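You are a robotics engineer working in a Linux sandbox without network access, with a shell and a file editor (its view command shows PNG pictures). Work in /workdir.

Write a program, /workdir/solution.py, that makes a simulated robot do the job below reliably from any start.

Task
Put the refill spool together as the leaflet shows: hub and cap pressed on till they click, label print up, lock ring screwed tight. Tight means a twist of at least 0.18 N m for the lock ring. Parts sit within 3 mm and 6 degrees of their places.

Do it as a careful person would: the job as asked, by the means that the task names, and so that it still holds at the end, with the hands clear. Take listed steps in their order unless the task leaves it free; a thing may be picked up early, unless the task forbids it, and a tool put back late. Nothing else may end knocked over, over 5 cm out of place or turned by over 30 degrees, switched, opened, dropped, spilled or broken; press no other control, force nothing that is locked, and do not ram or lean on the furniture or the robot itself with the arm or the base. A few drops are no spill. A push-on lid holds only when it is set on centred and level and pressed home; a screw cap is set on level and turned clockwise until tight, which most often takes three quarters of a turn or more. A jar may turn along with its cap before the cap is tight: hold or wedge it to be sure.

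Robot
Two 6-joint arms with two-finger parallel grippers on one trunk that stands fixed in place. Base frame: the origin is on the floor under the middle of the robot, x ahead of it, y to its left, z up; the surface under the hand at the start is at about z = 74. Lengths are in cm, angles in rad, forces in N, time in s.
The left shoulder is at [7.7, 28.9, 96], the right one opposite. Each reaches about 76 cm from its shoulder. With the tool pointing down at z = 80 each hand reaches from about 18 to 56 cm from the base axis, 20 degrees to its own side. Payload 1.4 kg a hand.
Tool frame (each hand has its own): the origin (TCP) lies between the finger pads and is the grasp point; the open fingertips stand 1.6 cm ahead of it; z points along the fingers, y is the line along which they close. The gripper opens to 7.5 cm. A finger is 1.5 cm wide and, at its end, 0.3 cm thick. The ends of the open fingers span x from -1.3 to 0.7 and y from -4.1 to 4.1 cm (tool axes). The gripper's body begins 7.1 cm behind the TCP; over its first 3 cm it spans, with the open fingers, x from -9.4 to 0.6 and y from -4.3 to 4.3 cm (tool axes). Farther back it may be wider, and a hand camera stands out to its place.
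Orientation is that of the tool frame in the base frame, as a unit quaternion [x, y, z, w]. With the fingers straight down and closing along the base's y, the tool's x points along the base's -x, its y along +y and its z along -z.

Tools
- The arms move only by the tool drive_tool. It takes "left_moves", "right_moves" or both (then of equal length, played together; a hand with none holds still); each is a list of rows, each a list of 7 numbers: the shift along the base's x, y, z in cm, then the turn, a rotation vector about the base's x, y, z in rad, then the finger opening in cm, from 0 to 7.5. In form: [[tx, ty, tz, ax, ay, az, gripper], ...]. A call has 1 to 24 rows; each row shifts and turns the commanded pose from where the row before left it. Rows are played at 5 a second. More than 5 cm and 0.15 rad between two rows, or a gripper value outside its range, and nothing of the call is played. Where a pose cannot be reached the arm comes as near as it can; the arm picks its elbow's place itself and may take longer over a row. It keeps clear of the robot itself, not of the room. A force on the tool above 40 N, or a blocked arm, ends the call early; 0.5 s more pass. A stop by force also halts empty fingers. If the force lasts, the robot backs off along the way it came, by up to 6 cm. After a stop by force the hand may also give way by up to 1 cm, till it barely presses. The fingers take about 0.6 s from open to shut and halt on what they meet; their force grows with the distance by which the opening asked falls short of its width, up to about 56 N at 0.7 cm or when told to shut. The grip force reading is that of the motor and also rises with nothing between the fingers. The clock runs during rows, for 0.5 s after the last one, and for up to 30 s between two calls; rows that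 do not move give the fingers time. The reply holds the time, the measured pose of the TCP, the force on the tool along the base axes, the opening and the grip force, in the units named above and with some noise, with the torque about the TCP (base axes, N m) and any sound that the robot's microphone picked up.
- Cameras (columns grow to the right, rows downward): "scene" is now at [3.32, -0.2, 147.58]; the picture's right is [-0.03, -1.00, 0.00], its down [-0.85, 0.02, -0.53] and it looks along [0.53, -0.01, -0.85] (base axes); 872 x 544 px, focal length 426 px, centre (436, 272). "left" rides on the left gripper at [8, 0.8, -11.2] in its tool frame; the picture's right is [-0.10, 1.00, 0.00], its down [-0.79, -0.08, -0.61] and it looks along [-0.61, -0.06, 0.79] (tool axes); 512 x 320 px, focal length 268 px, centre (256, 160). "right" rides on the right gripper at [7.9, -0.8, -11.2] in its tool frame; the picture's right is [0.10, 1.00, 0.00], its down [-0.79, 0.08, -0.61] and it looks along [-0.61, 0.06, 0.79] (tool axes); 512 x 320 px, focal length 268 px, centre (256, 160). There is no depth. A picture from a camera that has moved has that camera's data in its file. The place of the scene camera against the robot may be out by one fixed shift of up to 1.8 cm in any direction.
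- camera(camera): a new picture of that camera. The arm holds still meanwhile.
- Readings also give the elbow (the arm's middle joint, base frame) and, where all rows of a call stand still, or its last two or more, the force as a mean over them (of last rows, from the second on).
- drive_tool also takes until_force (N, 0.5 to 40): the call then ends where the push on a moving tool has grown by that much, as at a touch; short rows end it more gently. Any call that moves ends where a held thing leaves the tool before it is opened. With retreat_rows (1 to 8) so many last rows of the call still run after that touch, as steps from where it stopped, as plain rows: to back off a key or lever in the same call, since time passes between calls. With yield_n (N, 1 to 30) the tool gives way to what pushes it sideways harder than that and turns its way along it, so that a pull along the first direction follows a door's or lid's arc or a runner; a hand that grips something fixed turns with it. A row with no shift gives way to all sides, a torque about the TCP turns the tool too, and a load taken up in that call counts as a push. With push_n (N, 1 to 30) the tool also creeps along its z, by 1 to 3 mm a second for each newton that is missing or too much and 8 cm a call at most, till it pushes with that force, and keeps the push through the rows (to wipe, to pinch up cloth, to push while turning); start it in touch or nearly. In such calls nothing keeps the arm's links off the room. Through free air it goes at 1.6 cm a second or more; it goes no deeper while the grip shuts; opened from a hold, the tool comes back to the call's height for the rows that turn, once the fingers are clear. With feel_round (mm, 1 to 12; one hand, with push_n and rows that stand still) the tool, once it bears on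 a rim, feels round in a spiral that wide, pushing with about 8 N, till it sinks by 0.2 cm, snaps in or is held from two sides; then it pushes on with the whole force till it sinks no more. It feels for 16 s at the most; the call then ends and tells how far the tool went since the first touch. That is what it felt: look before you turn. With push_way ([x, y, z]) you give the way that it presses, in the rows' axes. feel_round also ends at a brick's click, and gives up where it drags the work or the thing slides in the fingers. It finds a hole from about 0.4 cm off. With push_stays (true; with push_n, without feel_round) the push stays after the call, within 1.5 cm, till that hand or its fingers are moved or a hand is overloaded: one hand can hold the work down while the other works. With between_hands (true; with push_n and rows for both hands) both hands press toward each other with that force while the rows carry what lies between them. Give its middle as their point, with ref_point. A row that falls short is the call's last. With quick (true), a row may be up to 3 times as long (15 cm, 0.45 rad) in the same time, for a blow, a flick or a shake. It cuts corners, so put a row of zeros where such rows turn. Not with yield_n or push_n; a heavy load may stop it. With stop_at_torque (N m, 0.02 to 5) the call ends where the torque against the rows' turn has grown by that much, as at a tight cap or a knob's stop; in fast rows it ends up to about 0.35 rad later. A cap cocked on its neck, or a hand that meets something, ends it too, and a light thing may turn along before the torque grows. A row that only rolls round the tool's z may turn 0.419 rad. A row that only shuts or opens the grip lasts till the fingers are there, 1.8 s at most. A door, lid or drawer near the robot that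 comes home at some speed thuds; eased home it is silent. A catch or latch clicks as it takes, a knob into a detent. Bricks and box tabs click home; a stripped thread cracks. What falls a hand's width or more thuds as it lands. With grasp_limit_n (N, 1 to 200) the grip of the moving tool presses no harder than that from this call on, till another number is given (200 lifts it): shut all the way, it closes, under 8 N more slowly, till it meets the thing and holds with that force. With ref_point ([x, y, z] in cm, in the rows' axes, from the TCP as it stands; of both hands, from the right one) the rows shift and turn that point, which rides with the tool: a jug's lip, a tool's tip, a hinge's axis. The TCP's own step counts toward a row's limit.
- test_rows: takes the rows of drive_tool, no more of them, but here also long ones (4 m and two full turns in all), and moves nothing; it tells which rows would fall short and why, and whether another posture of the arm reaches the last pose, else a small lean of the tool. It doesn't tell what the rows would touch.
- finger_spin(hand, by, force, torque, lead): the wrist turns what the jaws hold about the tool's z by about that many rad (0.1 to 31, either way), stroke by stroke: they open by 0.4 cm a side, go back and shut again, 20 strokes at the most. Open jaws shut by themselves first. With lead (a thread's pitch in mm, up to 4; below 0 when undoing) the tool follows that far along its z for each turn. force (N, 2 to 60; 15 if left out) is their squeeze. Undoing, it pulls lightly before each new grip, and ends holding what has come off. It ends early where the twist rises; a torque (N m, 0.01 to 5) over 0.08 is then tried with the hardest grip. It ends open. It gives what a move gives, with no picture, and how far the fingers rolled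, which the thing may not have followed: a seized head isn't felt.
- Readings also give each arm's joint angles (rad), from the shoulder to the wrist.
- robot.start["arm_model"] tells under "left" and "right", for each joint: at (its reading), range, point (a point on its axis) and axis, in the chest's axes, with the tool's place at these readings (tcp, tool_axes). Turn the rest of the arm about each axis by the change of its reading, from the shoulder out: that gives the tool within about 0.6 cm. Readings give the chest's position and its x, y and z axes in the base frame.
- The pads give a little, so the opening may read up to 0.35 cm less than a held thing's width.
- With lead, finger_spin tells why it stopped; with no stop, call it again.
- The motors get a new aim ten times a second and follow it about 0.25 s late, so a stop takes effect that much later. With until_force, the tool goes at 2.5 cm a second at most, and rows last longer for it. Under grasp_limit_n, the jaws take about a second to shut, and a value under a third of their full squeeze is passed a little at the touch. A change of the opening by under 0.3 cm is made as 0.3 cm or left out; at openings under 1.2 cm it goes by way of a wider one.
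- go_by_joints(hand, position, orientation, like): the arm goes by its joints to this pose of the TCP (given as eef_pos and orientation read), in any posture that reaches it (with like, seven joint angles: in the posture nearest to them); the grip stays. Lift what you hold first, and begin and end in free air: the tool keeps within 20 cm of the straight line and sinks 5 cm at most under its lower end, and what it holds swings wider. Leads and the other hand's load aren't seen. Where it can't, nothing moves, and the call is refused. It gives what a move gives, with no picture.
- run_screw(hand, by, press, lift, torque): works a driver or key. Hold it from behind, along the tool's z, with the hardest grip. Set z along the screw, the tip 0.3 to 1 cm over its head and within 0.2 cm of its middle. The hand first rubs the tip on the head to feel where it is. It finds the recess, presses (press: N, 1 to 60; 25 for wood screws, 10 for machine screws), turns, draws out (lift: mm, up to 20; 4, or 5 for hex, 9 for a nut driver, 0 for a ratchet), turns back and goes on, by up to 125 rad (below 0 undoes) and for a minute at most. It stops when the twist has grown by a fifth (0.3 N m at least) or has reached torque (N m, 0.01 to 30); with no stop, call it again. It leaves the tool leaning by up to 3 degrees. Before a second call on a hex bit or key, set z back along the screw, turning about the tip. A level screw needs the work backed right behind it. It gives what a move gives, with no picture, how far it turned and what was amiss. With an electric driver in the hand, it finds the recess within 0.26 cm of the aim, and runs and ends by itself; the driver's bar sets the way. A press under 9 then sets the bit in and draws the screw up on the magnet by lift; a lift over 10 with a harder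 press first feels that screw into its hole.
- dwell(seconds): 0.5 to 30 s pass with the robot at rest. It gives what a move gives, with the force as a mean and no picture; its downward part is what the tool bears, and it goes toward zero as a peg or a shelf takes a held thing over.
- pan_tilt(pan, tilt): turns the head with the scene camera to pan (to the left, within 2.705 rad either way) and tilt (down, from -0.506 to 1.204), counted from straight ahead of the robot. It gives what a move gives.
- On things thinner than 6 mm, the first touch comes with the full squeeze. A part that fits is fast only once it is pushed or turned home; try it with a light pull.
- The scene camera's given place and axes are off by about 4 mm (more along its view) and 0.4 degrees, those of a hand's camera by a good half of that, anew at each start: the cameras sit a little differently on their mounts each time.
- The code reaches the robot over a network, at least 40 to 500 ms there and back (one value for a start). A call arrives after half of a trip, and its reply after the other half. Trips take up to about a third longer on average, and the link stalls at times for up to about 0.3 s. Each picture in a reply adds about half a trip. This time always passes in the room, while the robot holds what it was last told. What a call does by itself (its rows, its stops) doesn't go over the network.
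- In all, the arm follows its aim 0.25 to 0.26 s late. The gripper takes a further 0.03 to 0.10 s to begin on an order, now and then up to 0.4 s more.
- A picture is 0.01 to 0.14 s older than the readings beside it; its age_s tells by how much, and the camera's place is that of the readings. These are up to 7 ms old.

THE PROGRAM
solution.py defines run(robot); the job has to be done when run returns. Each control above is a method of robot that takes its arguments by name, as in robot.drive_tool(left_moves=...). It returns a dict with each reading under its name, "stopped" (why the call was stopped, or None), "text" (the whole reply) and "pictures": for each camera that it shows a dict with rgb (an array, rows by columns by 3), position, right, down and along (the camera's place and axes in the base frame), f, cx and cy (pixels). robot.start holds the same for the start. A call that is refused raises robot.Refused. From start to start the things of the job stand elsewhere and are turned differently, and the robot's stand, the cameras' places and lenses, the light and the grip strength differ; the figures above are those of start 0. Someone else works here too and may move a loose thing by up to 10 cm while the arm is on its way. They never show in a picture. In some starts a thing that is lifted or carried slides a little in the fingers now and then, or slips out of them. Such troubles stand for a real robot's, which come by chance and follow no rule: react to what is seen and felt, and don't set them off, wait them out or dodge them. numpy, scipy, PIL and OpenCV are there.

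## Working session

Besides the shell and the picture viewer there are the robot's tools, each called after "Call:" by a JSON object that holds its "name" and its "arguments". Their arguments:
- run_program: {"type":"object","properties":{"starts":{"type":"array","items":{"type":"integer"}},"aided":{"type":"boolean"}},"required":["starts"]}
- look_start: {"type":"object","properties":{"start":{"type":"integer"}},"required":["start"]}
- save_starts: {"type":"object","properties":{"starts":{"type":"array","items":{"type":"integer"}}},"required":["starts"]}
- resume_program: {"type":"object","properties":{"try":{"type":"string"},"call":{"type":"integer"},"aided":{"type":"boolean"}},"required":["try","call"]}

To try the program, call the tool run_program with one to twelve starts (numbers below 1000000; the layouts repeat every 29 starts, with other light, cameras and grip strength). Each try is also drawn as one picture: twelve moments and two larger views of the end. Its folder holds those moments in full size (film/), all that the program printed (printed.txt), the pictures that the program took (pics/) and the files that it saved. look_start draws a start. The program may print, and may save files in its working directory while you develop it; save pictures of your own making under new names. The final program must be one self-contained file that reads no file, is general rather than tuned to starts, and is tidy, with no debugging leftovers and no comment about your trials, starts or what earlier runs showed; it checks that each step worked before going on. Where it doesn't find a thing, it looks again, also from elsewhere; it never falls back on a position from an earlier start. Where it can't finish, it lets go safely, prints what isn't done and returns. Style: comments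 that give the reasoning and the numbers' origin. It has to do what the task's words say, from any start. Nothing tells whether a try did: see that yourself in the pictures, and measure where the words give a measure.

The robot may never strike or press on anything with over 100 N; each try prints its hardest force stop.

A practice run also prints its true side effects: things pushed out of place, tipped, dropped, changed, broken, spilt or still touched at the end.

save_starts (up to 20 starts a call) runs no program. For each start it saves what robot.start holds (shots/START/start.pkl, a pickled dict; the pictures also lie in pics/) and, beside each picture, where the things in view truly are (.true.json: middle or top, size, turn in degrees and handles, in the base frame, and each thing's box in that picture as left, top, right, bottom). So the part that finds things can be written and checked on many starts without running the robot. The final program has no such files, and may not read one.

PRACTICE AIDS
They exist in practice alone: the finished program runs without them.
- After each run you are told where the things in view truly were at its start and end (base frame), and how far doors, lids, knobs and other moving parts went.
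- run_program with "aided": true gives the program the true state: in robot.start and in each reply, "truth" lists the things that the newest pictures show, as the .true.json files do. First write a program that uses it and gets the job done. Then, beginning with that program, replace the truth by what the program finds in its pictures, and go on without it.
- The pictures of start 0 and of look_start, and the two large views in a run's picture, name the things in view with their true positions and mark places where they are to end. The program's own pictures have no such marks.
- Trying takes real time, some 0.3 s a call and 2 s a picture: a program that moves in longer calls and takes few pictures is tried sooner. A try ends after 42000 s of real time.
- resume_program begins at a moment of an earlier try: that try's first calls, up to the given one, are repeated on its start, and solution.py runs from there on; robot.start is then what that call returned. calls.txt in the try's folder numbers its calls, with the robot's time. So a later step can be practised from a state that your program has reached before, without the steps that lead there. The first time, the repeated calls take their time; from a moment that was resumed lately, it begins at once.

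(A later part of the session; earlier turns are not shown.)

```bash
cd /workdir; ls; wc -l src/*.py dev/*.py; cat src/10_geom.py src/20_parts.py
```

```text
dev
pics
runs
shots
solution.py
src
start0
   83 src/10_geom.py
  131 src/20_parts.py
  233 src/30_vision.py
   24 dev/kin0.py
   26 dev/lib.py
   12 dev/sheet.py
  121 dev/vis0.py
  630 total
from collections import namedtuple

import cv2
import numpy as np
from scipy.spatial.transform import Rotation

UP = np.array([0., 0., 1.])


def unit(v):
    v = np.asarray(v, float)
    return v / np.maximum(np.linalg.norm(v, axis=-1, keepdims=True), 1e-9)


def turn(rotvec):
    return Rotation.from_rotvec(np.array(rotvec, float)).as_matrix()


def rotvec(R):
    return Rotation.from_matrix(R).as_rotvec()


def swing(a, b):
    """The smallest rotation that takes direction a to direction b."""
    a, b = unit(a), unit(b)
    axis = np.cross(a, b)
    return turn(unit(axis) * np.arctan2(np.linalg.norm(axis), a @ b))


def angle(a, b):
    return float(np.arccos(np.clip(unit(a) @ unit(b), -1, 1)))


def wrap(a, period=2 * np.pi):
    return (a + period / 2) % period - period / 2


def heading(a):
    return np.array([np.cos(a), np.sin(a), 0.])


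class Pose:
    """A rigid placement; A @ B chains two of them, A(points) places points."""

    def __init__(self, p=(0, 0, 0), R=None):
        self.p = np.array(p, float)
        self.R = np.eye(3) if R is None else np.array(R, float)

    def __matmul__(self, other):
        return Pose(self(other.p), self.R @ other.R)

    def __call__(self, points):
        return np.asarray(points, float) @ self.R.T + self.p

    @property
    def inv(self):
        return Pose(-self.p @ self.R, self.R.T)

    @property
    def axis(self):
        return self.R[:, 2]

    @property
    def spin(self):
        return float(np.arctan2(self.R[1, 0], self.R[0, 0]))

    def moved(self, shift):
        return Pose(self.p + shift, self.R)

    def raised(self, height):
        return self.moved(self.axis * height)

    def spun(self, a):
        return Pose(self.p, self.R @ turn(UP * a))


def polar(r, a, z):
    r, a, z = np.broadcast_arrays(r, a, z)
    return np.stack([r * np.cos(a), r * np.sin(a), z], -1).astype(float)


def dot(a, b):
    return (a * b).sum(-1)


# ---------------------------------------------------------------------------
# The parts. All are round: each is its half section, (radius, height) in cm,
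# measured from close pictures of the hand cameras.
# ---------------------------------------------------------------------------

# A flange has six windows, one every 60 degrees: radius, half angle (rad).
WINDOW = np.array([(4.0, .27), (4.35, .384), (5.4, .384), (5.8, .302)])
SECTOR = np.pi / 3


def in_window(points):
    r = np.hypot(points[..., 0], points[..., 1])
    a = abs(wrap(np.arctan2(points[..., 1], points[..., 0]), SECTOR))
    return a < np.interp(r, *WINDOW.T, left=-1, right=-1)


class Part:
    """A solid of revolution; its frame is at the middle of its underside."""

    def __init__(self, name, colour, section, creases=(), windows=False):
        self.name, self.colour = name, colour
        self.section = np.array(section, float)     # counter-clockwise
        self.creases = creases    # corners that also show by their shading
        self.windows = windows
        self.radius, self.height = self.section.max(0)
        self.faces = list(zip(self.section, np.roll(self.section, -1, 0)))
        self.normals = np.array([unit([b[1] - a[1], a[0] - b[0]])
                                 for a, b in self.faces])

    def hides(self, points, eye):
        """Which points have this solid between them and the eye."""
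        d = eye - points
        first = .06 / np.linalg.norm(d, axis=1)
        hit = np.zeros(len(points), bool)
        for (r0, z0), (r1, z1) in self.faces:
            if z0 == z1:
                t = (z0 - points[:, 2]) / np.where(d[:, 2] == 0, 1e-9, d[:, 2])
                q = points + t[:, None] * d
                r = np.hypot(q[:, 0], q[:, 1])
                on = (t > first) & (t < 1) & ((r - r0) * (r - r1) <= 0)
                hit |= on & ~in_window(q) if self.windows else on
            elif r0 or r1:
                slope = (r1 - r0) / (z1 - z0)
                r, dr = r0 + slope * (points[:, 2] - z0), slope * d[:, 2]
                a = dot(d[:, :2], d[:, :2]) - dr ** 2 + 1e-9
                b = dot(points[:, :2], d[:, :2]) - r * dr
                disc = b ** 2 - a * (dot(points[:, :2], points[:, :2]) - r ** 2)
                for sign in (-1, 1):
                    t = (sign * np.sqrt(abs(disc)) - b) / a
                    z = points[:, 2] + t * d[:, 2]
                    hit |= ((disc > 0) & (t > first) & (t < 1)
                            & ((z - z0) * (z - z1) <= 0))
        return hit

    def edges(self, eye, windows=True):
        """Points of the edges seen from the eye: place, tangent, outward."""
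        found = []
        for k, (r, z) in enumerate(self.section):
            n0, n1 = self.normals[k - 1], self.normals[k]
            if r == 0 or n0[0] * n1[1] - n0[1] * n1[0] <= 0:
                continue
            a = np.linspace(0, 2 * np.pi, int(np.clip(20 * r, 56, 120)), endpoint=False)
            at, n0, n1 = polar(r, a, z), polar(n0[0], a, n0[1]), polar(n1[0], a, n1[1])
            front0, front1 = dot(eye - at, n0) > 0, dot(eye - at, n1) > 0
            keep = (front0 != front1) | (front0 & (k in self.creases))
            found.append((at[keep], polar(1, a + np.pi / 2, 0)[keep], unit(n0 + n1)[keep]))
        far, bearing = np.hypot(eye[0], eye[1]), np.arctan2(eye[1], eye[0])
        for (r0, z0), (r1, z1) in self.faces:
            if r0 == r1 and z1 - z0 > .5 and far > 1.05 * r0:
                z = np.arange(z0 + .1, z1 - .05, .2)
                for a in bearing + np.array([-1, 1]) * np.arccos(r0 / far):
                    found.append((polar(r0, a, z), np.tile(UP, (len(z), 1)), polar(1, a, 0 * z)))
        if self.windows and windows:
            found += self.window_edges(eye)
        at, along, out = (np.concatenate(x) for x in zip(*found))
        seen = ~self.hides(at + .03 * out, eye)
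        return at[seen], along[seen], out[seen]

    @staticmethod
    def window_edges(eye):
        """A wall that faces the eye ends at the plate's underside."""
        corners = np.r_[WINDOW * [1, -1], WINDOW[::-1]]
        found = []
        for a, b in zip(corners, np.roll(corners, -1, 0)):
            n = int(np.linalg.norm(polar(*a, 0) - polar(*b, 0)) / .35)
            q = a + (np.arange(n)[:, None] + .5) / n * (b - a)
            q = np.concatenate([q + [0, k * SECTOR] for k in range(6)])
            at = polar(*q.T, 0)
            along = unit(polar(*(q + .01 * (b - a)).T, 0) - at)
            out = np.cross(UP, along)
            front = dot(eye - at, out) > 0
            at[:, 2] = np.where(front, 0, PLATE)
            found.append((at, along, unit(out + np.where(front, -1, 1)[:, None] * UP)))
        return found

    def surface(self, eye):
        """Points spread over the faces seen from the eye."""
        a = np.arange(10) * np.pi / 5
        found = []
        for (p0, p1), n in zip(self.faces, self.normals):
            count = int(np.ceil(np.linalg.norm(p1 - p0) / 1.5 - .17))
            for k in range(count):
                r, z = p0 + (p1 - p0) * (k + .5) / count
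                if not (self.windows and WINDOW[0, 0] - .3 < r < WINDOW[-1, 0] + .3):
                    at, out = polar(r, a + k, z), polar(n[0], a + k, n[1])
                    found.append((at + .02 * out)[dot(unit(eye - at), out) > .15])
        at = np.concatenate(found)
        return at[~self.hides(at, eye)]


PLATE = .4                  # thickness of a flange
LOWER = Part("lower flange", "dark", [
    (0, 0), (7, 0), (7, PLATE), (1.93, PLATE), (1.93, 1.05), (1.78, 1.2),
    (1.6, 1.2), (1.6, PLATE), (0, PLATE)], windows=True)
HUB = Part("hub", "grey", [
    (2.0, 0), (2.5, 0), (2.5, 3.45), (2.35, 3.6), (1.95, 3.6), (1.95, 5.5), (1.85, 5.6),
    (1.55, 5.6), (1.55, .9), (2.0, .9)], creases=(7,))
REFILL = Part("refill", "orange", [
    (2.7, 0), (6.05, 0), (6.2, .15), (6.2, 3.45), (6.05, 3.6), (2.7, 3.6)], creases=(5,))
UPPER = Part("upper flange", "dark", [
    (2.1, 0), (7, 0), (7, PLATE), (2.1, PLATE)], windows=True)
LABEL = Part("label ring", "white", [(2.1, 0), (4.2, 0), (4.2, .2), (2.1, .2)])
RING = Part("lock ring", "blue", [
    (2.0, 0), (2.7, 0), (2.7, 1.3), (2.6, 1.4), (2.0, 1.4)], creases=(4,))
CARTRIDGE = Part("desiccant cartridge", "yellow", [
    (0, 0), (1.3, 0), (1.42, .12), (1.42, 4.7), (1.32, 4.8), (0, 4.8)])
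CAP = Part("cap", "red", [
    (0, 0), (1.4, 0), (1.52, .12), (1.52, .6), (1.9, .6), (1.9, 1.65), (1.75, 1.8), (0, 1.8)])
PARTS = (LOWER, HUB, REFILL, UPPER, LABEL, RING, CARTRIDGE, CAP)   # the leaflet's order
```

```bash
cd /workdir; cat src/30_vision.py; cat dev/lib.py dev/kin0.py dev/sheet.py
```

```text
# ---------------------------------------------------------------------------
# Seeing. Colour only says where to search, as glare and colour cast shift it;
# a place comes from laying the part's outline on the picture's edges.
# ---------------------------------------------------------------------------

def colour_mask(hsv, colour):
    hue, sat, val = np.moveaxis(hsv, -1, 0)

    def hues(low, high):
        return (hue - low) % 360 < high - low
    rules = {
        "red": lambda: hues(-20, 13) & (sat > .25),
        "orange": lambda: hues(10, 42) & ((sat > .58) | (val > 235) & (sat > .15)),
        "yellow": lambda: hues(40, 68) & ((sat > .55) | (val > 235) & (sat > .3)),
        "blue": lambda: hues(200, 245) & (sat > .35),
        "white": lambda: (sat < .22) & (val > 140),
        "grey": lambda: (sat < .22) | hues(190, 260) & (sat < .35) | (val < 25),
        "dark": lambda: ((sat < .24) | hues(190, 260) & (sat < .4) | (val < 25)) & (val < 150),
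        "wood": lambda: hues(20, 56) & (sat > .14) & (sat < .58) & (val > 50)}
    return rules[colour]().astype(np.float32)


def sample(image, pixels):
    """Values of the image at pixels[..., 2]; zero outside it."""
    flat = np.clip(pixels, -1e4, 1e4).astype(np.float32).reshape(len(pixels), -1, 2)
    out = [cv2.remap(image, x[..., 0], x[..., 1], cv2.INTER_LINEAR)
           for x in np.split(flat, range(30000, len(flat), 30000))]
    return np.concatenate(out).reshape(pixels.shape[:-1] + image.shape[2:])


def camera_pose(picture):
    u, _, v = np.linalg.svd(np.c_[picture["right"], picture["down"], picture["along"]])
    return Pose(picture["position"], u @ v)


class View:
    """A picture, its camera, and what is known to stand in the way in it."""

    def __init__(self, picture, pose):
        self.pose, self.f = pose, picture["f"]
        self.centre = np.array([picture["cx"], picture["cy"]]) - .5
        self.rgb = picture["rgb"].astype(np.float32)
        self.hsv = cv2.cvtColor(cv2.GaussianBlur(self.rgb, (0, 0), .7), cv2.COLOR_RGB2HSV)
        self.free = np.ones(self.rgb.shape[:2], np.float32)
        self.free[:2] = self.free[-2:] = self.free[:, :2] = self.free[:, -2:] = 0
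        self.solids = []            # (part, pose) of things that may hide others
        # The way of the edge at each pixel, as a doubled angle so that light
        # to dark and dark to light count alike. Slopes under 3 levels a pixel
        # are grain.
        smooth = cv2.GaussianBlur(self.rgb, (0, 0), .8)
        gx, gy = (cv2.Sobel(smooth, -1, *d, scale=1 / 8) for d in ((1, 0), (0, 1)))
        xx, xy, yy = dot(gx, gx), dot(gx, gy), dot(gy, gy)
        self.grain = np.dstack([xx - yy, 2 * xy]) / (xx + yy + 9)[..., None]

    def project(self, points):
        c = (points - self.pose.p) @ self.pose.R
        return self.f * c[..., :2] / np.maximum(c[..., 2:], .1) + self.centre

    def mask_out(self, corners):
        """Leave the convex body with these corners out of account."""
        hull = cv2.convexHull(np.clip(self.project(corners), -3e3, 3e3).astype(np.int32))
        cv2.fillConvexPoly(self.free, hull, 0)
        cv2.polylines(self.free, [hull], True, 0, 3)

    def in_sight(self, points, part=None):
        seen = np.ones(len(points), bool)
        for other, pose in self.solids:
            if other is not part:
                seen &= ~other.hides(pose.inv(points), pose.inv(self.pose.p))
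        return seen

    def normals(self, at, along):
        t = unit(self.project(at + .01 * along) - self.project(at))
        return np.c_[t[:, 1], -t[:, 0]]

    def outline(self, part, pose, windows=True):
        """Visible edge points (base frame) and their normals in the picture."""
        at, along, out = part.edges(pose.inv(self.pose.p), windows)
        seen = self.in_sight(pose(at + .08 * out), part)
        return pose(at[seen]), self.normals(pose(at[seen]), along[seen] @ pose.R.T)

    def agreement(self, grain, points, normals):
        """Mean match of the picture's edges, for each row of points."""
        pixels = self.project(points)
        way = np.c_[normals[:, 0] ** 2 - normals[:, 1] ** 2, 2 * normals[:, 0] * normals[:, 1]]
        free = sample(self.free, pixels)
        return ((dot(sample(grain, pixels), way) * free).sum(1)
                / np.maximum(free.sum(1), .3 * len(normals) + 1))

    def share(self, mask, points):
        """The share of each row of points that has the mask's colour."""
        pixels = self.project(points)
        free = sample(self.free, pixels)
        return (sample(mask, pixels) * free).sum(1) / np.maximum(free.sum(1), 3)

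    def find_edges(self, pixels, normals, reach):
        """The best edge within reach (px) along each normal, and its weight."""
        s = np.arange(-reach - 1, reach + 1.01, .5)
        line = pixels[:, None] + s[:, None] * normals[:, None]
        across = np.c_[-normals[:, 1], normals[:, 0]][:, None]
        colours = sum(sample(self.rgb, line + k * across) for k in (-1, 0, 1)) / 3
        step = np.linalg.norm(colours[:, 3:] - colours[:, :-3], axis=-1)
        s = (s[3:] + s[:-3])[1:-1] / 2
        before, peak, after = step[:, :-2], step[:, 1:-1], step[:, 2:]
        merit = peak * (peak >= before) * (peak >= after) * np.exp(-.5 * (s / reach) ** 2)
        best = np.arange(len(pixels)), merit.argmax(1)
        bend = np.minimum(before - 2 * peak + after, -1e-6)[best]
        shift = s[best[1]] + np.clip(.25 * (before - after)[best] / bend, -.25, .25)
        weight = np.minimum(peak[best] / 25, 1) * (merit[best] > 3)
        return pixels + shift[:, None] * normals, weight * (sample(self.free, line).min(1) > .99)

    def fit(self, outline, guess, spread, reaches=(6, 4, 2.5, 2, 2), start=None):
        """The pose that lays outline(pose) on the edges, and its covariance.

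        spread is how far the guess may be off: three shifts (cm) and three
        turns (rad) about the base's axes, or their covariance."""
        spread = np.asarray(spread, float)
        prior = np.linalg.inv(np.diag(spread ** 2) if spread.ndim == 1 else spread)
        pose, info = start or guess, prior
        for reach in reaches:
            at, normals = outline(pose)
            if len(at) < 8:
                break
            edge, weight = self.find_edges(self.project(at), normals, reach)
            own = pose.inv(at)
            for _ in range(4):
                at = pose(own)
                c = (at - self.pose.p) @ self.pose.R
                miss = dot(edge - self.project(at), normals)
                slope = np.c_[normals, -dot(normals, c[:, :2]) / c[:, 2]] * self.f / c[:, 2:]
                slope = slope @ self.pose.R.T
                J = np.c_[slope, np.cross(at - pose.p, slope)]
                # An edge is good to about 0.7 px; far misses are other edges.
                w = weight / (1 + (miss / max(.7, reach / 4)) ** 2) ** 2 / .7 ** 2
                info = J.T @ (J * w[:, None]) + prior
                back = np.r_[guess.p - pose.p, rotvec(guess.R @ pose.R.T)]
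                d = np.linalg.solve(info, J.T @ (w * miss) + prior @ back)
                pose = Pose(pose.p + d[:3], turn(d[3:]) @ pose.R)
        return pose, np.linalg.inv(info)

    def refine(self, part, guess, spread, start=None, reaches=(6, 4, 2.5, 2, 2)):
        pose, cov = self.fit(lambda p: self.outline(part, p), guess, spread, reaches, start)
        return Sighting(pose, self.score(part, pose), cov)

    def score(self, part, pose):
        """From 0 to 1: how well edges and colour bear out the part there."""
        at, normals = self.outline(part, pose)
        face = pose(part.surface(pose.inv(self.pose.p)))
        face = face[self.in_sight(face, part)]
        if len(at) < 8 or len(face) < 2:
            return 0.
        colour = self.share(colour_mask(self.hsv, part.colour), face[None])[0]
        return float(self.agreement(self.grain, at[None], normals)[0] * min(1, colour / .6))

    def search(self, part, around, reach, spread, tries=3):
        """The best sighting of the part within reach (x, y) of a pose."""
        step = .35
        grid = np.stack(np.meshgrid(*(np.arange(-r, r + .01, step) for r in np.ones(2) * reach),
                                    0), -1).reshape(-1, 3)
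        mask = colour_mask(self.hsv, part.colour)
        blur = .6 * step * self.f / np.linalg.norm(around.p - self.pose.p)
        grain = cv2.GaussianBlur(self.grain, (0, 0), max(blur, .8))
        merit = np.zeros(len(grid))
        # The outline changes little within a tile of 6 cm.
        tiles, tile_of = np.unique(np.round(grid / 6), axis=0, return_inverse=True)
        for k in range(len(tiles)):
            rows = np.flatnonzero(tile_of.ravel() == k)
            middle = grid[rows].mean(0)
            pose, shifts = around.moved(middle), (grid[rows] - middle)[:, None]
            face = pose(part.surface(pose.inv(self.pose.p)))
            face = face[self.in_sight(face, part)]
            colour = self.share(mask, face + shifts) if len(face) else np.zeros(len(rows))
            likely = colour > .25
            if likely.any():
                at, normals = self.outline(part, pose, windows=False)
                if len(at) >= 8:
                    edges = self.agreement(grain, at + shifts[likely], normals)
                    merit[rows[likely]] = edges * np.minimum(1, colour[likely] / .7)
        best = Sighting(around, 0., None)
        for _ in range(tries):
            k = merit.argmax()
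            if merit[k] <= 0 or best.score > .8:
                break
            merit[np.linalg.norm(grid - grid[k], axis=1) < .9] = 0
            pose = around.moved(grid[k])
            if part.windows:
                pose = max((pose.spun(a) for a in np.arange(0, SECTOR, .07)),
                           key=lambda p: self.window_match(part, p, grain))
            best = max(best, self.refine(part, pose, spread, reaches=(9, 6, 4, 2.5, 2, 2)),
                       key=lambda s: s.score)
        return best

    def window_match(self, part, pose, grain):
        """Windows are told by their colour and by their edges."""
        at, normals = self.outline(part, pose)
        mask = colour_mask(self.hsv, part.colour)
        a = np.arange(6) * SECTOR
        spokes, holes = self.share(mask, pose(polar(4.9, np.array([a + SECTOR / 2, a]), PLATE)))
        return self.agreement(grain, at[None], normals)[0] + .1 * (spokes - holes)


Sighting = namedtuple("Sighting", "pose score cov")

# The fingers in the tool frame, from their outline in the hand cameras: height
# along z, thickness behind the pad, and the pad's rear edge along x.
FINGER_FRONT = .67
FINGER_Z = np.array([1.4, .8, 0., -1.5, -3., -4.5, -5.5])
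FINGER_THICK = np.array([.19, .32, .44, .72, 1.35, 1.96, 2.35])
FINGER_REAR = np.array([-.5, -1.12, -1.76, -2.74, -3.72, -4.7, -5.4])
TIP = 1.6                   # the fingertips stand so far ahead of the TCP


def finger_edges(opening, z):
    """For each finger: its outer front edge and its pad's rear edge."""
    thick, rear = (np.interp(-z, -FINGER_Z, v) for v in (FINGER_THICK, FINGER_REAR))
    return [(np.c_[FINGER_FRONT + 0 * z, s * (opening / 2 + thick), z],
             np.c_[rear, s * opening / 2 + 0 * z, z]) for s in (-1, 1)]


def mask_gripper(view, tool, opening):
    for low, high in ((1.45, -1.5), (-1.5, -5.5), (-5.5, -7.5)):
        for front, rear in finger_edges(opening, np.array([low, high])):
            pad = np.c_[front[:, 0], rear[:, 1:]]
            view.mask_out(tool(np.r_[front, rear, pad]))
    view.mask_out(tool([(x, y, z) for x in (.7, -9) for y in (-6.2, 6.2) for z in (-5.8, -9)]))


def finger_outline(view, tool, opening):
    z = np.arange(1.2, -5, -.15)
    at, ahead = (tool(np.concatenate(sum(finger_edges(opening, z + d), ()))) for d in (0, .02))
    return at, view.normals(at, unit(ahead - at))
import glob,pickle,json,sys,time,os
for _f in sorted(glob.glob('/workdir/src/[0-8]*.py')): exec(compile(open(_f).read(),_f,'exec'))
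from PIL import Image
np.set_printoptions(suppress=True,linewidth=160)
TN={'lower flange':LOWER,'refill hub':HUB,'filament refill':REFILL,'upper flange':UPPER,'label ring':LABEL,'lock ring':RING,'desiccant cartridge':CARTRIDGE,'hub cap':CAP}
def tpose(t): return Pose([*t['centre'][:2],t['foot_top_z'][0]],turn(UP*np.radians(t['yaw']+30)))
def hand_view(st,pic,c,mount=None):
    tool=Pose(st[c+'_eef_pos'],Rotation.from_quat(st[c+'_orientation']).as_matrix())
    v=View(pic,camera_pose(pic))
    if mount is None:
        p,_=v.fit(lambda p:finger_outline(v,p,st[c+'_opening']),tool,[.25]*3+[.004]*3,(12,8,5,3,2,2))
        mount=tool.inv(p.p)
    v.pose=v.pose.moved(-tool.R@mount)
    mask_gripper(v,tool,st[c+'_opening'])
    return v,tool,mount
def draw(view,part,pose,size=320,pad=12,text=''):
    X,_=view.outline(part,pose); uv=view.project(X if len(X) else pose.p[None])
    c=(uv.min(0)+uv.max(0))/2; r=(uv.max(0)-uv.min(0)).max()/2+pad; k=size/(2*r)
    M=np.array([[k,0,size/2-k*c[0]],[0,k,size/2-k*c[1]]])
    im=cv2.warpAffine((255*(view.rgb/255)**.8*(.75+.25*view.free[...,None])).astype(np.uint8),M,(size,size),flags=cv2.INTER_CUBIC)
    for q in uv: cv2.circle(im,tuple(np.round((M@[*q,1])*4).astype(int)),3,(0,255,0),-1,cv2.LINE_AA,2)
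    cv2.putText(im,text,(2,12),0,.45,(255,0,255))
    return im
def tile(ims,cols,out='/tmp/z.png'):
    ims=list(ims); ims+=[ims[0]*0]*(-len(ims)%cols)
    Image.fromarray(np.vstack([np.hstack(ims[i:i+cols]) for i in range(0,len(ims),cols)])).save(out)
class Chain:
    def __init__(s,model,chest):
        k=[i for i,a in enumerate(model['axis']) if np.linalg.norm(a)>.5]
        s.k=k; s.at=np.array(model['at'])[k]; s.lim=np.array(model['range'])[k]
        s.pt=chest(np.array(model['point'])[k]); s.ax=unit(np.array(model['axis'])[k])@chest.R.T
        u,_,v=np.linalg.svd(np.array(model['tool_axes']).T)
        s.tool=chest@Pose(model['tcp'],u@v)
    def fk(s,q):
        R=np.eye(3); t=np.zeros(3); P=[];A=[]
        for a,p,d in zip(s.ax,s.pt,q-s.at):
            P.append(R@p+t);A.append(R@a)
            r=cv2.Rodrigues(a*d)[0]; t=t+R@(p-r@p); R=R@r
        T=Pose(t,R)@s.tool; A=np.array(A)
        return T,np.r_[np.cross(A,T.p-np.array(P)).T,A.T]
    def ik(s,T,q):
        q=q.copy(); W=np.r_[1,1,1,20,20,20.]
        for i in range(40):
            F,J=s.fk(q); e=np.r_[T.p-F.p,rotvec(T.R@F.R.T)]*W; J=J*W[:,None]
            if abs(e).max()<.005: return q
            d=np.linalg.solve(J.T@J+.3*np.eye(6),J.T@e)
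            q=np.clip(q+d*min(1,.5/abs(d).max()),*s.lim.T)
        return None
def tool_R(yaw,tilt=0):
    return turn(UP*yaw)@turn([0,-tilt,0])@np.diag([-1.,1,-1])
import sys,glob,os
from PIL import Image, ImageDraw
def sheet(files,out,cols=3,scale=1.0):
    ims=[Image.open(f).convert('RGB') for f in files]
    w,h=int(512*scale),int(320*scale)
    W=Image.new('RGB',(cols*w,((len(ims)+cols-1)//cols)*h))
    for j,(f,im) in enumerate(zip(files,ims)):
        im=im.resize((w,h),Image.BICUBIC); ImageDraw.Draw(im).text((3,3),os.path.basename(f),fill=(255,0,0))
        W.paste(im,((j%cols)*w,(j//cols)*h))
    W.save(out)
if __name__=='__main__':
    sheet(sys.argv[4:],sys.argv[1],int(sys.argv[2]),float(sys.argv[3]))
```

```bash
cd /workdir; cat solution.py; cat /tmp/b.py; cat /tmp/c.py
```

```text
import cv2
import numpy as np
from scipy.spatial.transform import Rotation

UP = np.array([0., 0., 1.])


def unit(v):
    v = np.asarray(v, float)
    return v / np.maximum(np.linalg.norm(v, axis=-1, keepdims=True), 1e-9)


def turn(rotvec):
    return Rotation.from_rotvec(np.array(rotvec, float)).as_matrix()


def rotvec(R):
    return Rotation.from_matrix(R).as_rotvec()


def swing(a, b):
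    """The smallest rotation that takes direction a to direction b."""
    a, b = unit(a), unit(b)
    axis = np.cross(a, b)
    return turn(unit(axis) * np.arctan2(np.linalg.norm(axis), a @ b))


def angle(a, b):
    return float(np.arccos(np.clip(unit(a) @ unit(b), -1, 1)))


def wrap(a, period=2 * np.pi):
    return (a + period / 2) % period - period / 2


def heading(a):
    return np.array([np.cos(a), np.sin(a), 0.])


class Pose:
    """A rigid placement; A @ B chains two of them, A(points) places points."""

    def __init__(self, p=(0, 0, 0), R=None):
        self.p = np.array(p, float)
        self.R = np.eye(3) if R is None else np.array(R, float)

    def __matmul__(self, other):
        return Pose(self(other.p), self.R @ other.R)

    def __call__(self, points):
        return np.asarray(points, float) @ self.R.T + self.p

    @property
    def inv(self):
        return Pose(-self.p @ self.R, self.R.T)

    @property
    def axis(self):
        return self.R[:, 2]

    @property
    def spin(self):
        return float(np.arctan2(self.R[1, 0], self.R[0, 0]))

    def moved(self, shift):
        return Pose(self.p + shift, self.R)

    def raised(self, height):
        return self.moved(self.axis * height)

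    def spun(self, a):
        return Pose(self.p, self.R @ turn(UP * a))
class Chain:
    def __init__(s,model,chest):
        k=[i for i,a in enumerate(model['axis']) if np.linalg.norm(a)>.5]
        s.k=k; s.at=np.array(model['at'])[k]; s.lim=np.array(model['range'])[k]
        s.pt=chest(np.array(model['point'])[k]); s.ax=unit(np.array(model['axis'])[k])@chest.R.T
        u,_,v=np.linalg.svd(np.array(model['tool_axes']).T)
        s.tool=chest@Pose(model['tcp'],u@v)
    def fk(s,q):
        R=np.eye(3); t=np.zeros(3); P=[];A=[]
        for a,p,d in zip(s.ax,s.pt,q-s.at):
            P.append(R@p+t);A.append(R@a)
            r=cv2.Rodrigues(a*d)[0]; t=t+R@(p-r@p); R=R@r
        T=Pose(t,R)@s.tool; A=np.array(A)
        return T,np.r_[np.cross(A,T.p-np.array(P)).T,A.T]
    def ik(s,T,q):
        q=q.copy(); W=np.r_[1,1,1,20,20,20.]
        for i in range(40):
            F,J=s.fk(q); e=np.r_[T.p-F.p,rotvec(T.R@F.R.T)]*W; J=J*W[:,None]
            if abs(e).max()<.005: return q
            d=np.linalg.solve(J.T@J+.3*np.eye(6),J.T@e)
            q=np.clip(q+d*min(1,.5/abs(d).max()),*s.lim.T)
        return None
def tool_R(yaw,tilt=0):
    return turn(UP*yaw)@turn([0,-tilt,0])@np.diag([-1.,1,-1])
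import pickle
def run(robot):
    st=[robot.start]; log=[]; rng=np.random.default_rng(int(abs(robot.start['left_eef_pos'][1])*100))
    ch={h:Chain(robot.start['arm_model'][h],Pose(robot.start['chest position'])) for h in('left','right')}
    def tool(h): return Pose(st[0][h+'_eef_pos'],Rotation.from_quat(st[0][h+'_orientation']).as_matrix())
    truth={t['name']:t for t in robot.start['truth']}
    def go(h,T,g=7.5):
        t=tool(h); d=T.p-t.p; w=rotvec(T.R@t.R.T)
        n=int(max(np.linalg.norm(d)/4,np.linalg.norm(w)/.14))+1
        st[0]=robot.drive_tool(**{h+'_moves':[[*map(float,d/n),*map(float,w/n),g]]*n})
    def ok(h,T):
        return ch[h].ik(T,np.array(st[0][h+'_joint angles'])[ch[h].k]) is not None and ch[h].ik(T.moved(.15*(T.p-[6,30 if h=='left' else -30,T.p[2]])/10),np.array(st[0][h+'_joint angles'])[ch[h].k]) is not None
    def pic(c,tag):
        r=robot.camera(camera=c); log.append((tag,c,st[0],r))
        for t in r['truth']: truth[t['name']]=t
    park={h:Pose([25,s*50,98],tool_R(s*.8)) for h,s in(('left',1),('right',-1))}
    for h in park: go(h,park[h])
    pic('scene','scene')
    for h,names in (('left',['lower flange']*9+['refill hub','filament refill','desiccant cartridge']),('right',['upper flange']*9+['label ring','lock ring','hub cap'])):
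        base=np.array([6,30 if h=='left' else -30])
        for n in names:
            c=np.array(truth[n]['centre']); b=np.arctan2(*(c[:2]-base)[::-1])
            for k in range(60):
                big='flange' in n
                R=tool_R(b+(rng.uniform(-1.7,1.7) if big else 0),rng.uniform(-.1,.4) if big else k*.02)
                p=np.r_[c[:2],truth[n]['foot_top_z'][1]+(rng.uniform(7,11) if big else 5)]+np.r_[R[:2,0]*rng.uniform(-1,5),0]+R[:,1]*rng.uniform(-4,4)*big
                if ok(h,Pose(p,R)):
                    t=tool(h)
                    if t.p[2]<84 or not big: go(h,Pose([*t.p[:2],max(t.p[2],87)],t.R))
                    go(h,Pose(p,R)); pic(h,n); break
        t=tool(h); go(h,Pose([*t.p[:2],90],t.R)); go(h,park[h])
    if robot.start['left_eef_pos'][1]>53:
        go('left',Pose([36,8,90],tool_R(0)))
        go('right',Pose([36,-12,93],tool_R(1.57,.6))); pic('right','side')
        go('left',Pose([36,4,90],tool_R(-1.57)),2); pic('right','side')
        go('left',Pose([36,4,90],tool_R(-1.57)),0); pic('right','side')
    pickle.dump(log,open('log.pkl','wb'))
exec(open('/workdir/dev/lib.py').read())
data=[];ims=[];fits=[]
for d in sorted(glob.glob('runs/006*')):
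    log=pickle.load(open(d+'/log.pkl','rb')); M={}
    for c in('left','right'):
        ms=np.array([hand_view(st,r['pictures'][c],c)[2] for tag,cc,st,r in log if cc==c and tag!='side'])
        M[c]=np.median(ms,0); print(d,c,np.round(M[c],2),np.round(np.median(abs(ms-M[c]),0),3),np.round(abs(ms-M[c]).max(0),2))
    for tag,c,st,r in log:
        t=[t for t in r['truth'] if t['name']==tag]
        if not t: continue
        truth=tpose(t[0]); part=TN[tag]
        v,tool,_=hand_view(st,r['pictures'][c],c,M[c]); t0=time.time()
        s=v.search(part,truth,4,[2,2,.6,.05,.05,.3])
        pose=s.pose.spun(wrap(truth.spin-s.pose.spin,SECTOR)-(truth.spin-s.pose.spin)+ (truth.spin-s.pose.spin)) if 0 else s.pose.spun(round((truth.spin-s.pose.spin)/SECTOR)*SECTOR)
        C=truth@pose.inv
        q=np.array(st[c+'_joint angles'])[[0,1,3,4,5,6]]
        if part.windows:
            if s.score>.6: data.append((d,c,q,tool.p,tool.R,C(tool.p),C.R@tool.R))
            else: print('low',tag,s.score)
        else:
            print(tag,round(s.score,2),np.round(s.pose.p-truth.p,2),round(time.time()-t0,2)); ims.append((part.name,draw(v,part,s.pose,270,text=f'{s.score:.2f}')))
        fits.append((d,c,tag,v,s.pose))
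pickle.dump(data,open('/tmp/cal.pkl','wb')); pickle.dump(fits,open('/tmp/fits.pkl','wb'))
tile([i for n,i in sorted(ims,key=lambda x:x[0])],6)
exec(open('/workdir/dev/lib.py').read());exec(open('/workdir/dev/kin0.py').read())
data=pickle.load(open('/tmp/cal.pkl','rb'))
s=pickle.load(open('shots/7/start.pkl','rb'))
ch={h:Chain(s['arm_model'][h],Pose(s['chest position'])) for h in('left','right')}
W=np.r_[[1/.07]*3,[1/.003]*3]
for key in sorted({d[:2] for d in data}):
    D=[d for d in data if d[:2]==key]
    Y=[np.r_[d[5]-d[3],rotvec(d[6]@d[4].T)] for d in D]
    print(key,len(D),'mean',np.round(np.mean(Y,0)*[1,1,1,57,57,57],2),'std',np.round(np.std(Y,0)*[1,1,1,57,57,57],2))
    for name in ('joint','joint+t','rot-joint,t'):
        A=[]
        for d in D:
            J=ch[key[1]].fk(d[2])[1]
            if name=='joint': A.append(J)
            elif name=='joint+t': A.append(np.c_[J,np.eye(6)[:,:3]])
            else: A.append(np.c_[J*np.r_[0,0,0,1,1,1][:,None],np.eye(6)[:,:3]])
        n=A[0].shape[1]
        x=np.linalg.lstsq(np.r_[np.concatenate([a*W[:,None] for a in A]),np.diag(np.r_[[1/.04]*6,[1/1.]*3][:n])],np.r_[np.concatenate([y*W for y in Y]),np.zeros(n)],rcond=None)[0]
        r=np.array([y-a@x for a,y in zip(A,Y)])
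        print('    ',name,np.round(np.sqrt((r**2).mean(0))*[1,1,1,57,57,57],2),np.round(np.degrees(x[:6]),1),np.round(x[6:],2))
```

View /workdir/start0/pics/000_scene.png

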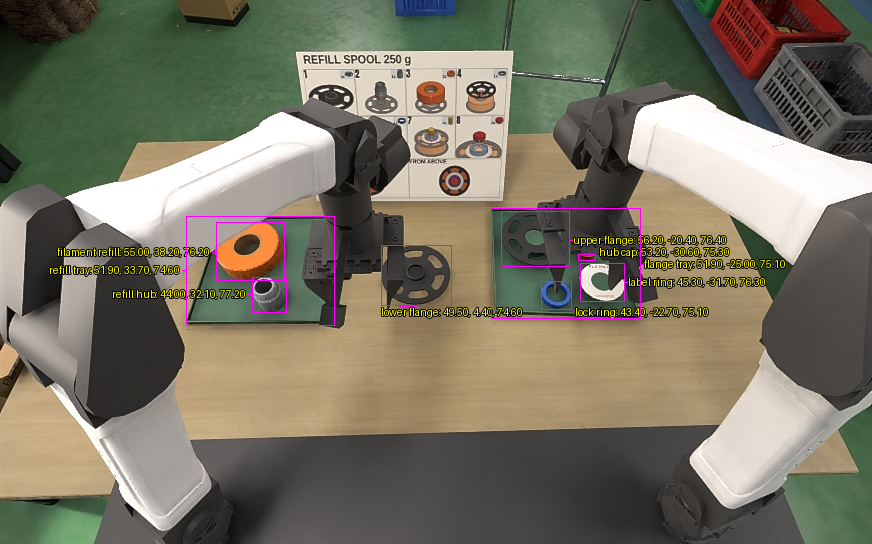

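```bash
cd /workdir; ls runs runs/006_start10 runs/006_start10/pics | head -80; python3 - <<'E'
import pickle
s=pickle.load(open('shots/0/start.pkl','rb'))
for k,v in s.items():
    if k not in('pictures',): print(k, str(v)[:900])
E
cat shots/0/pics/*scene*.true.json | head -c 3000
```

```text
runs:
003_start6
004_start6
005_start7
006_start10
006_start15
006_start2
006_start4

runs/006_start10:
calls.txt
film
film.png
log.pkl
pics
printed.txt
solution.py

runs/006_start10/pics:
000_left.json
000_left.png
000_right.json
000_right.png
000_scene.json
000_scene.png
003_scene.json
003_scene.png
005_left.json
005_left.png
008_left.json
008_left.png
010_left.json
010_left.png
014_left.json
014_left.png
017_left.json
017_left.png
021_left.json
021_left.png
023_left.json
023_left.png
025_left.json
025_left.png
028_left.json
028_left.png
032_left.json
032_left.png
035_left.json
035_left.png
039_left.json
039_left.png
044_right.json
044_right.png
046_right.json
046_right.png
050_right.json
050_right.png
052_right.json
052_right.png
055_right.json
055_right.png
057_right.json
057_right.png
060_right.json
060_right.png
062_right.json
062_right.png
065_right.json
065_right.png
068_right.json
068_right.png
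072_right.json
072_right.png
075_right.json
075_right.png
082_right.json
082_right.png
085_right.json
085_right.png
087_right.json
stopped None
text time_s: 0.0
left_eef_pos: [31.68, 10.58, 95.52]
left_orientation: [0.002, 1.0, -0.008, 0.003]
left_wrist_force: [0.5, 0.4, -0.1]
left_ft_torque: [-0.01, 0.0, 0.06]
left_opening: 7.49
left_grip_force: 0.0
left_joint angles: [0.571, 0.319, 0.0, 1.55, 1.257, 1.562, 0.565]
left_elbow: [14.7, 24.4, 121.09]
right_eef_pos: [33.92, -20.23, 95.41]
right_orientation: [-0.001, 1.0, 0.004, 0.002]
right_wrist_force: [-0.7, -0.9, 0.1]
right_ft_torque: [-0.02, -0.01, -0.02]
right_opening: 7.49
right_grip_force: 0.0
right_joint angles: [0.29, 0.248, 0.0, 1.648, 1.241, 1.562, 0.288]
right_elbow: [14.1, -27.59, 121.6]
chest position: [0.01, 0.0, 96.0]
chest axes: [[1.0, 0.0, 0.0], [0.0, 1.0, 0.0], [0.0, 0.0, 1.0]]
head pan, tilt: [-0.026, 1.011]
time_s 0.0
left_eef_pos [31.68, 10.58, 95.52]
left_orientation [0.002, 1.0, -0.008, 0.003]
left_wrist_force [0.5, 0.4, -0.1]
left_ft_torque [-0.01, 0.0, 0.06]
left_opening 7.49
left_grip_force 0.0
left_joint angles [0.571, 0.319, 0.0, 1.55, 1.257, 1.562, 0.565]
left_elbow [14.7, 24.4, 121.09]
right_eef_pos [33.92, -20.23, 95.41]
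right_orientation [-0.001, 1.0, 0.004, 0.002]
right_wrist_force [-0.7, -0.9, 0.1]
right_ft_torque [-0.02, -0.01, -0.02]
right_opening 7.49
right_grip_force 0.0
right_joint angles [0.29, 0.248, 0.0, 1.648, 1.241, 1.562, 0.288]
right_elbow [14.1, -27.59, 121.6]
chest position [0.01, 0.0, 96.0]
chest axes [[1.0, 0.0, 0.0], [0.0, 1.0, 0.0], [0.0, 0.0, 1.0]]
head pan, tilt [-0.026, 1.011]
arm_model {'left': {'at': [0.5702, 0.31974, 0.00017, 1.5502, 1.25699, 1.56172, 0.56618], 'range': [[-2.58309, 3.01942], [-1.53589, 2.05949], [0.0, 0.0], [0.03491, 3.05433], [-1.53589, 1.53589], [0.03491, 3.10669], [-2.05949, 2.05949]], 'point': [[6.0, 30.0, -4.09], [7.68, 28.92, 0.0], [7.68, 28.92, 0.0], [14.67, 24.44, 25.06], [35.86, 10.85, 23.58], [39.28, 8.66, 16.24], [35.98, 10.74, 12.65]], 'axis': [[0.0, 0.0, -1.0], [0.5397, 0.8418, 0.0], [0.0, 0.0, 0.0], [0.5397, 0.8418, 0.0], [0.5397, 0.8418, 0.0], [0.8417, -0.5397, 0.0148], [-0.0075, 0.0156, 0.9999]], 'slides': [False, False, False, False, False, False, False], 'tcp': [31.68, 10.55, -0.48], 'tool_axes': [[-1.0, 0.004, -0.0076], [0.0041, 0.9999, -0.0156], [0.0075, -0.0156, -0.9999]]}, 'right': {'at': [0.29042, 0.24819, 0.0, 1.64742, 1.24023, 1.56294, 0.28868], 'range': [[-2.58309, 3.01942], [-1.53589, 2.05949], [0.0, 0.0], [0.03491, 3.05433
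{"time_s": 0.0, "things": [{"name": "lower flange", "centre": [49.5, 4.4, 74.6], "size": [14.0, 14.0, 1.2], "yaw": -85.0, "tilt": 0, "foot_top_z": [74.0, 75.2], "box": [381, 245, 451, 305]}, {"name": "filament refill", "centre": [55.0, 38.2, 76.2], "size": [12.4, 12.4, 3.6], "yaw": -91.0, "tilt": 0, "foot_top_z": [74.4, 78.0], "box": [216, 222, 284, 280]}, {"name": "upper flange", "centre": [56.2, -20.4, 76.4], "size": [14.0, 14.0, 0.4], "yaw": -94.0, "tilt": 0, "foot_top_z": [76.2, 76.6], "box": [501, 211, 569, 266]}, {"name": "label ring", "centre": [45.3, -31.7, 76.3], "size": [8.4, 8.4, 0.2], "yaw": -94.0, "tilt": 0, "foot_top_z": [76.2, 76.4], "box": [580, 263, 624, 301]}, {"name": "desiccant cartridge", "centre": [54.4, 22.0, 76.8], "size": [2.9, 2.9, 4.8], "yaw": 5.0, "tilt": 0, "foot_top_z": [74.4, 79.2]}, {"name": "refill hub", "centre": [44.0, 32.1, 77.2], "size": [5.0, 5.0, 5.6], "yaw": 135.0, "tilt": 0, "foot_top_z": [74.4, 80.0], "box": [252, 277, 286, 312]}, {"name": "lock ring", "centre": [43.4, -22.7, 75.1], "size": [5.5, 5.5, 1.4], "yaw": 89.0, "tilt": 0, "foot_top_z": [74.4, 75.8], "box": [541, 281, 571, 309]}, {"name": "hub cap", "centre": [53.2, -30.6, 75.3], "size": [3.8, 3.8, 1.8], "yaw": 91.0, "tilt": 0, "foot_top_z": [74.4, 76.2], "box": [578, 254, 595, 260]}, {"name": "flange tray", "centre": [51.9, -25.0, 75.1], "size": [27.0, 25.5, 2.2], "yaw": -94.0, "tilt": 0, "foot_top_z": [74.0, 76.2], "box": [491, 208, 640, 318]}, {"name": "refill tray", "centre": [51.9, 33.7, 74.6], "size": [27.0, 25.5, 1.2], "yaw": -91.0, "tilt": 0, "foot_top_z": [74.0, 75.2], "box": [186, 216, 334, 325]}]}
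```

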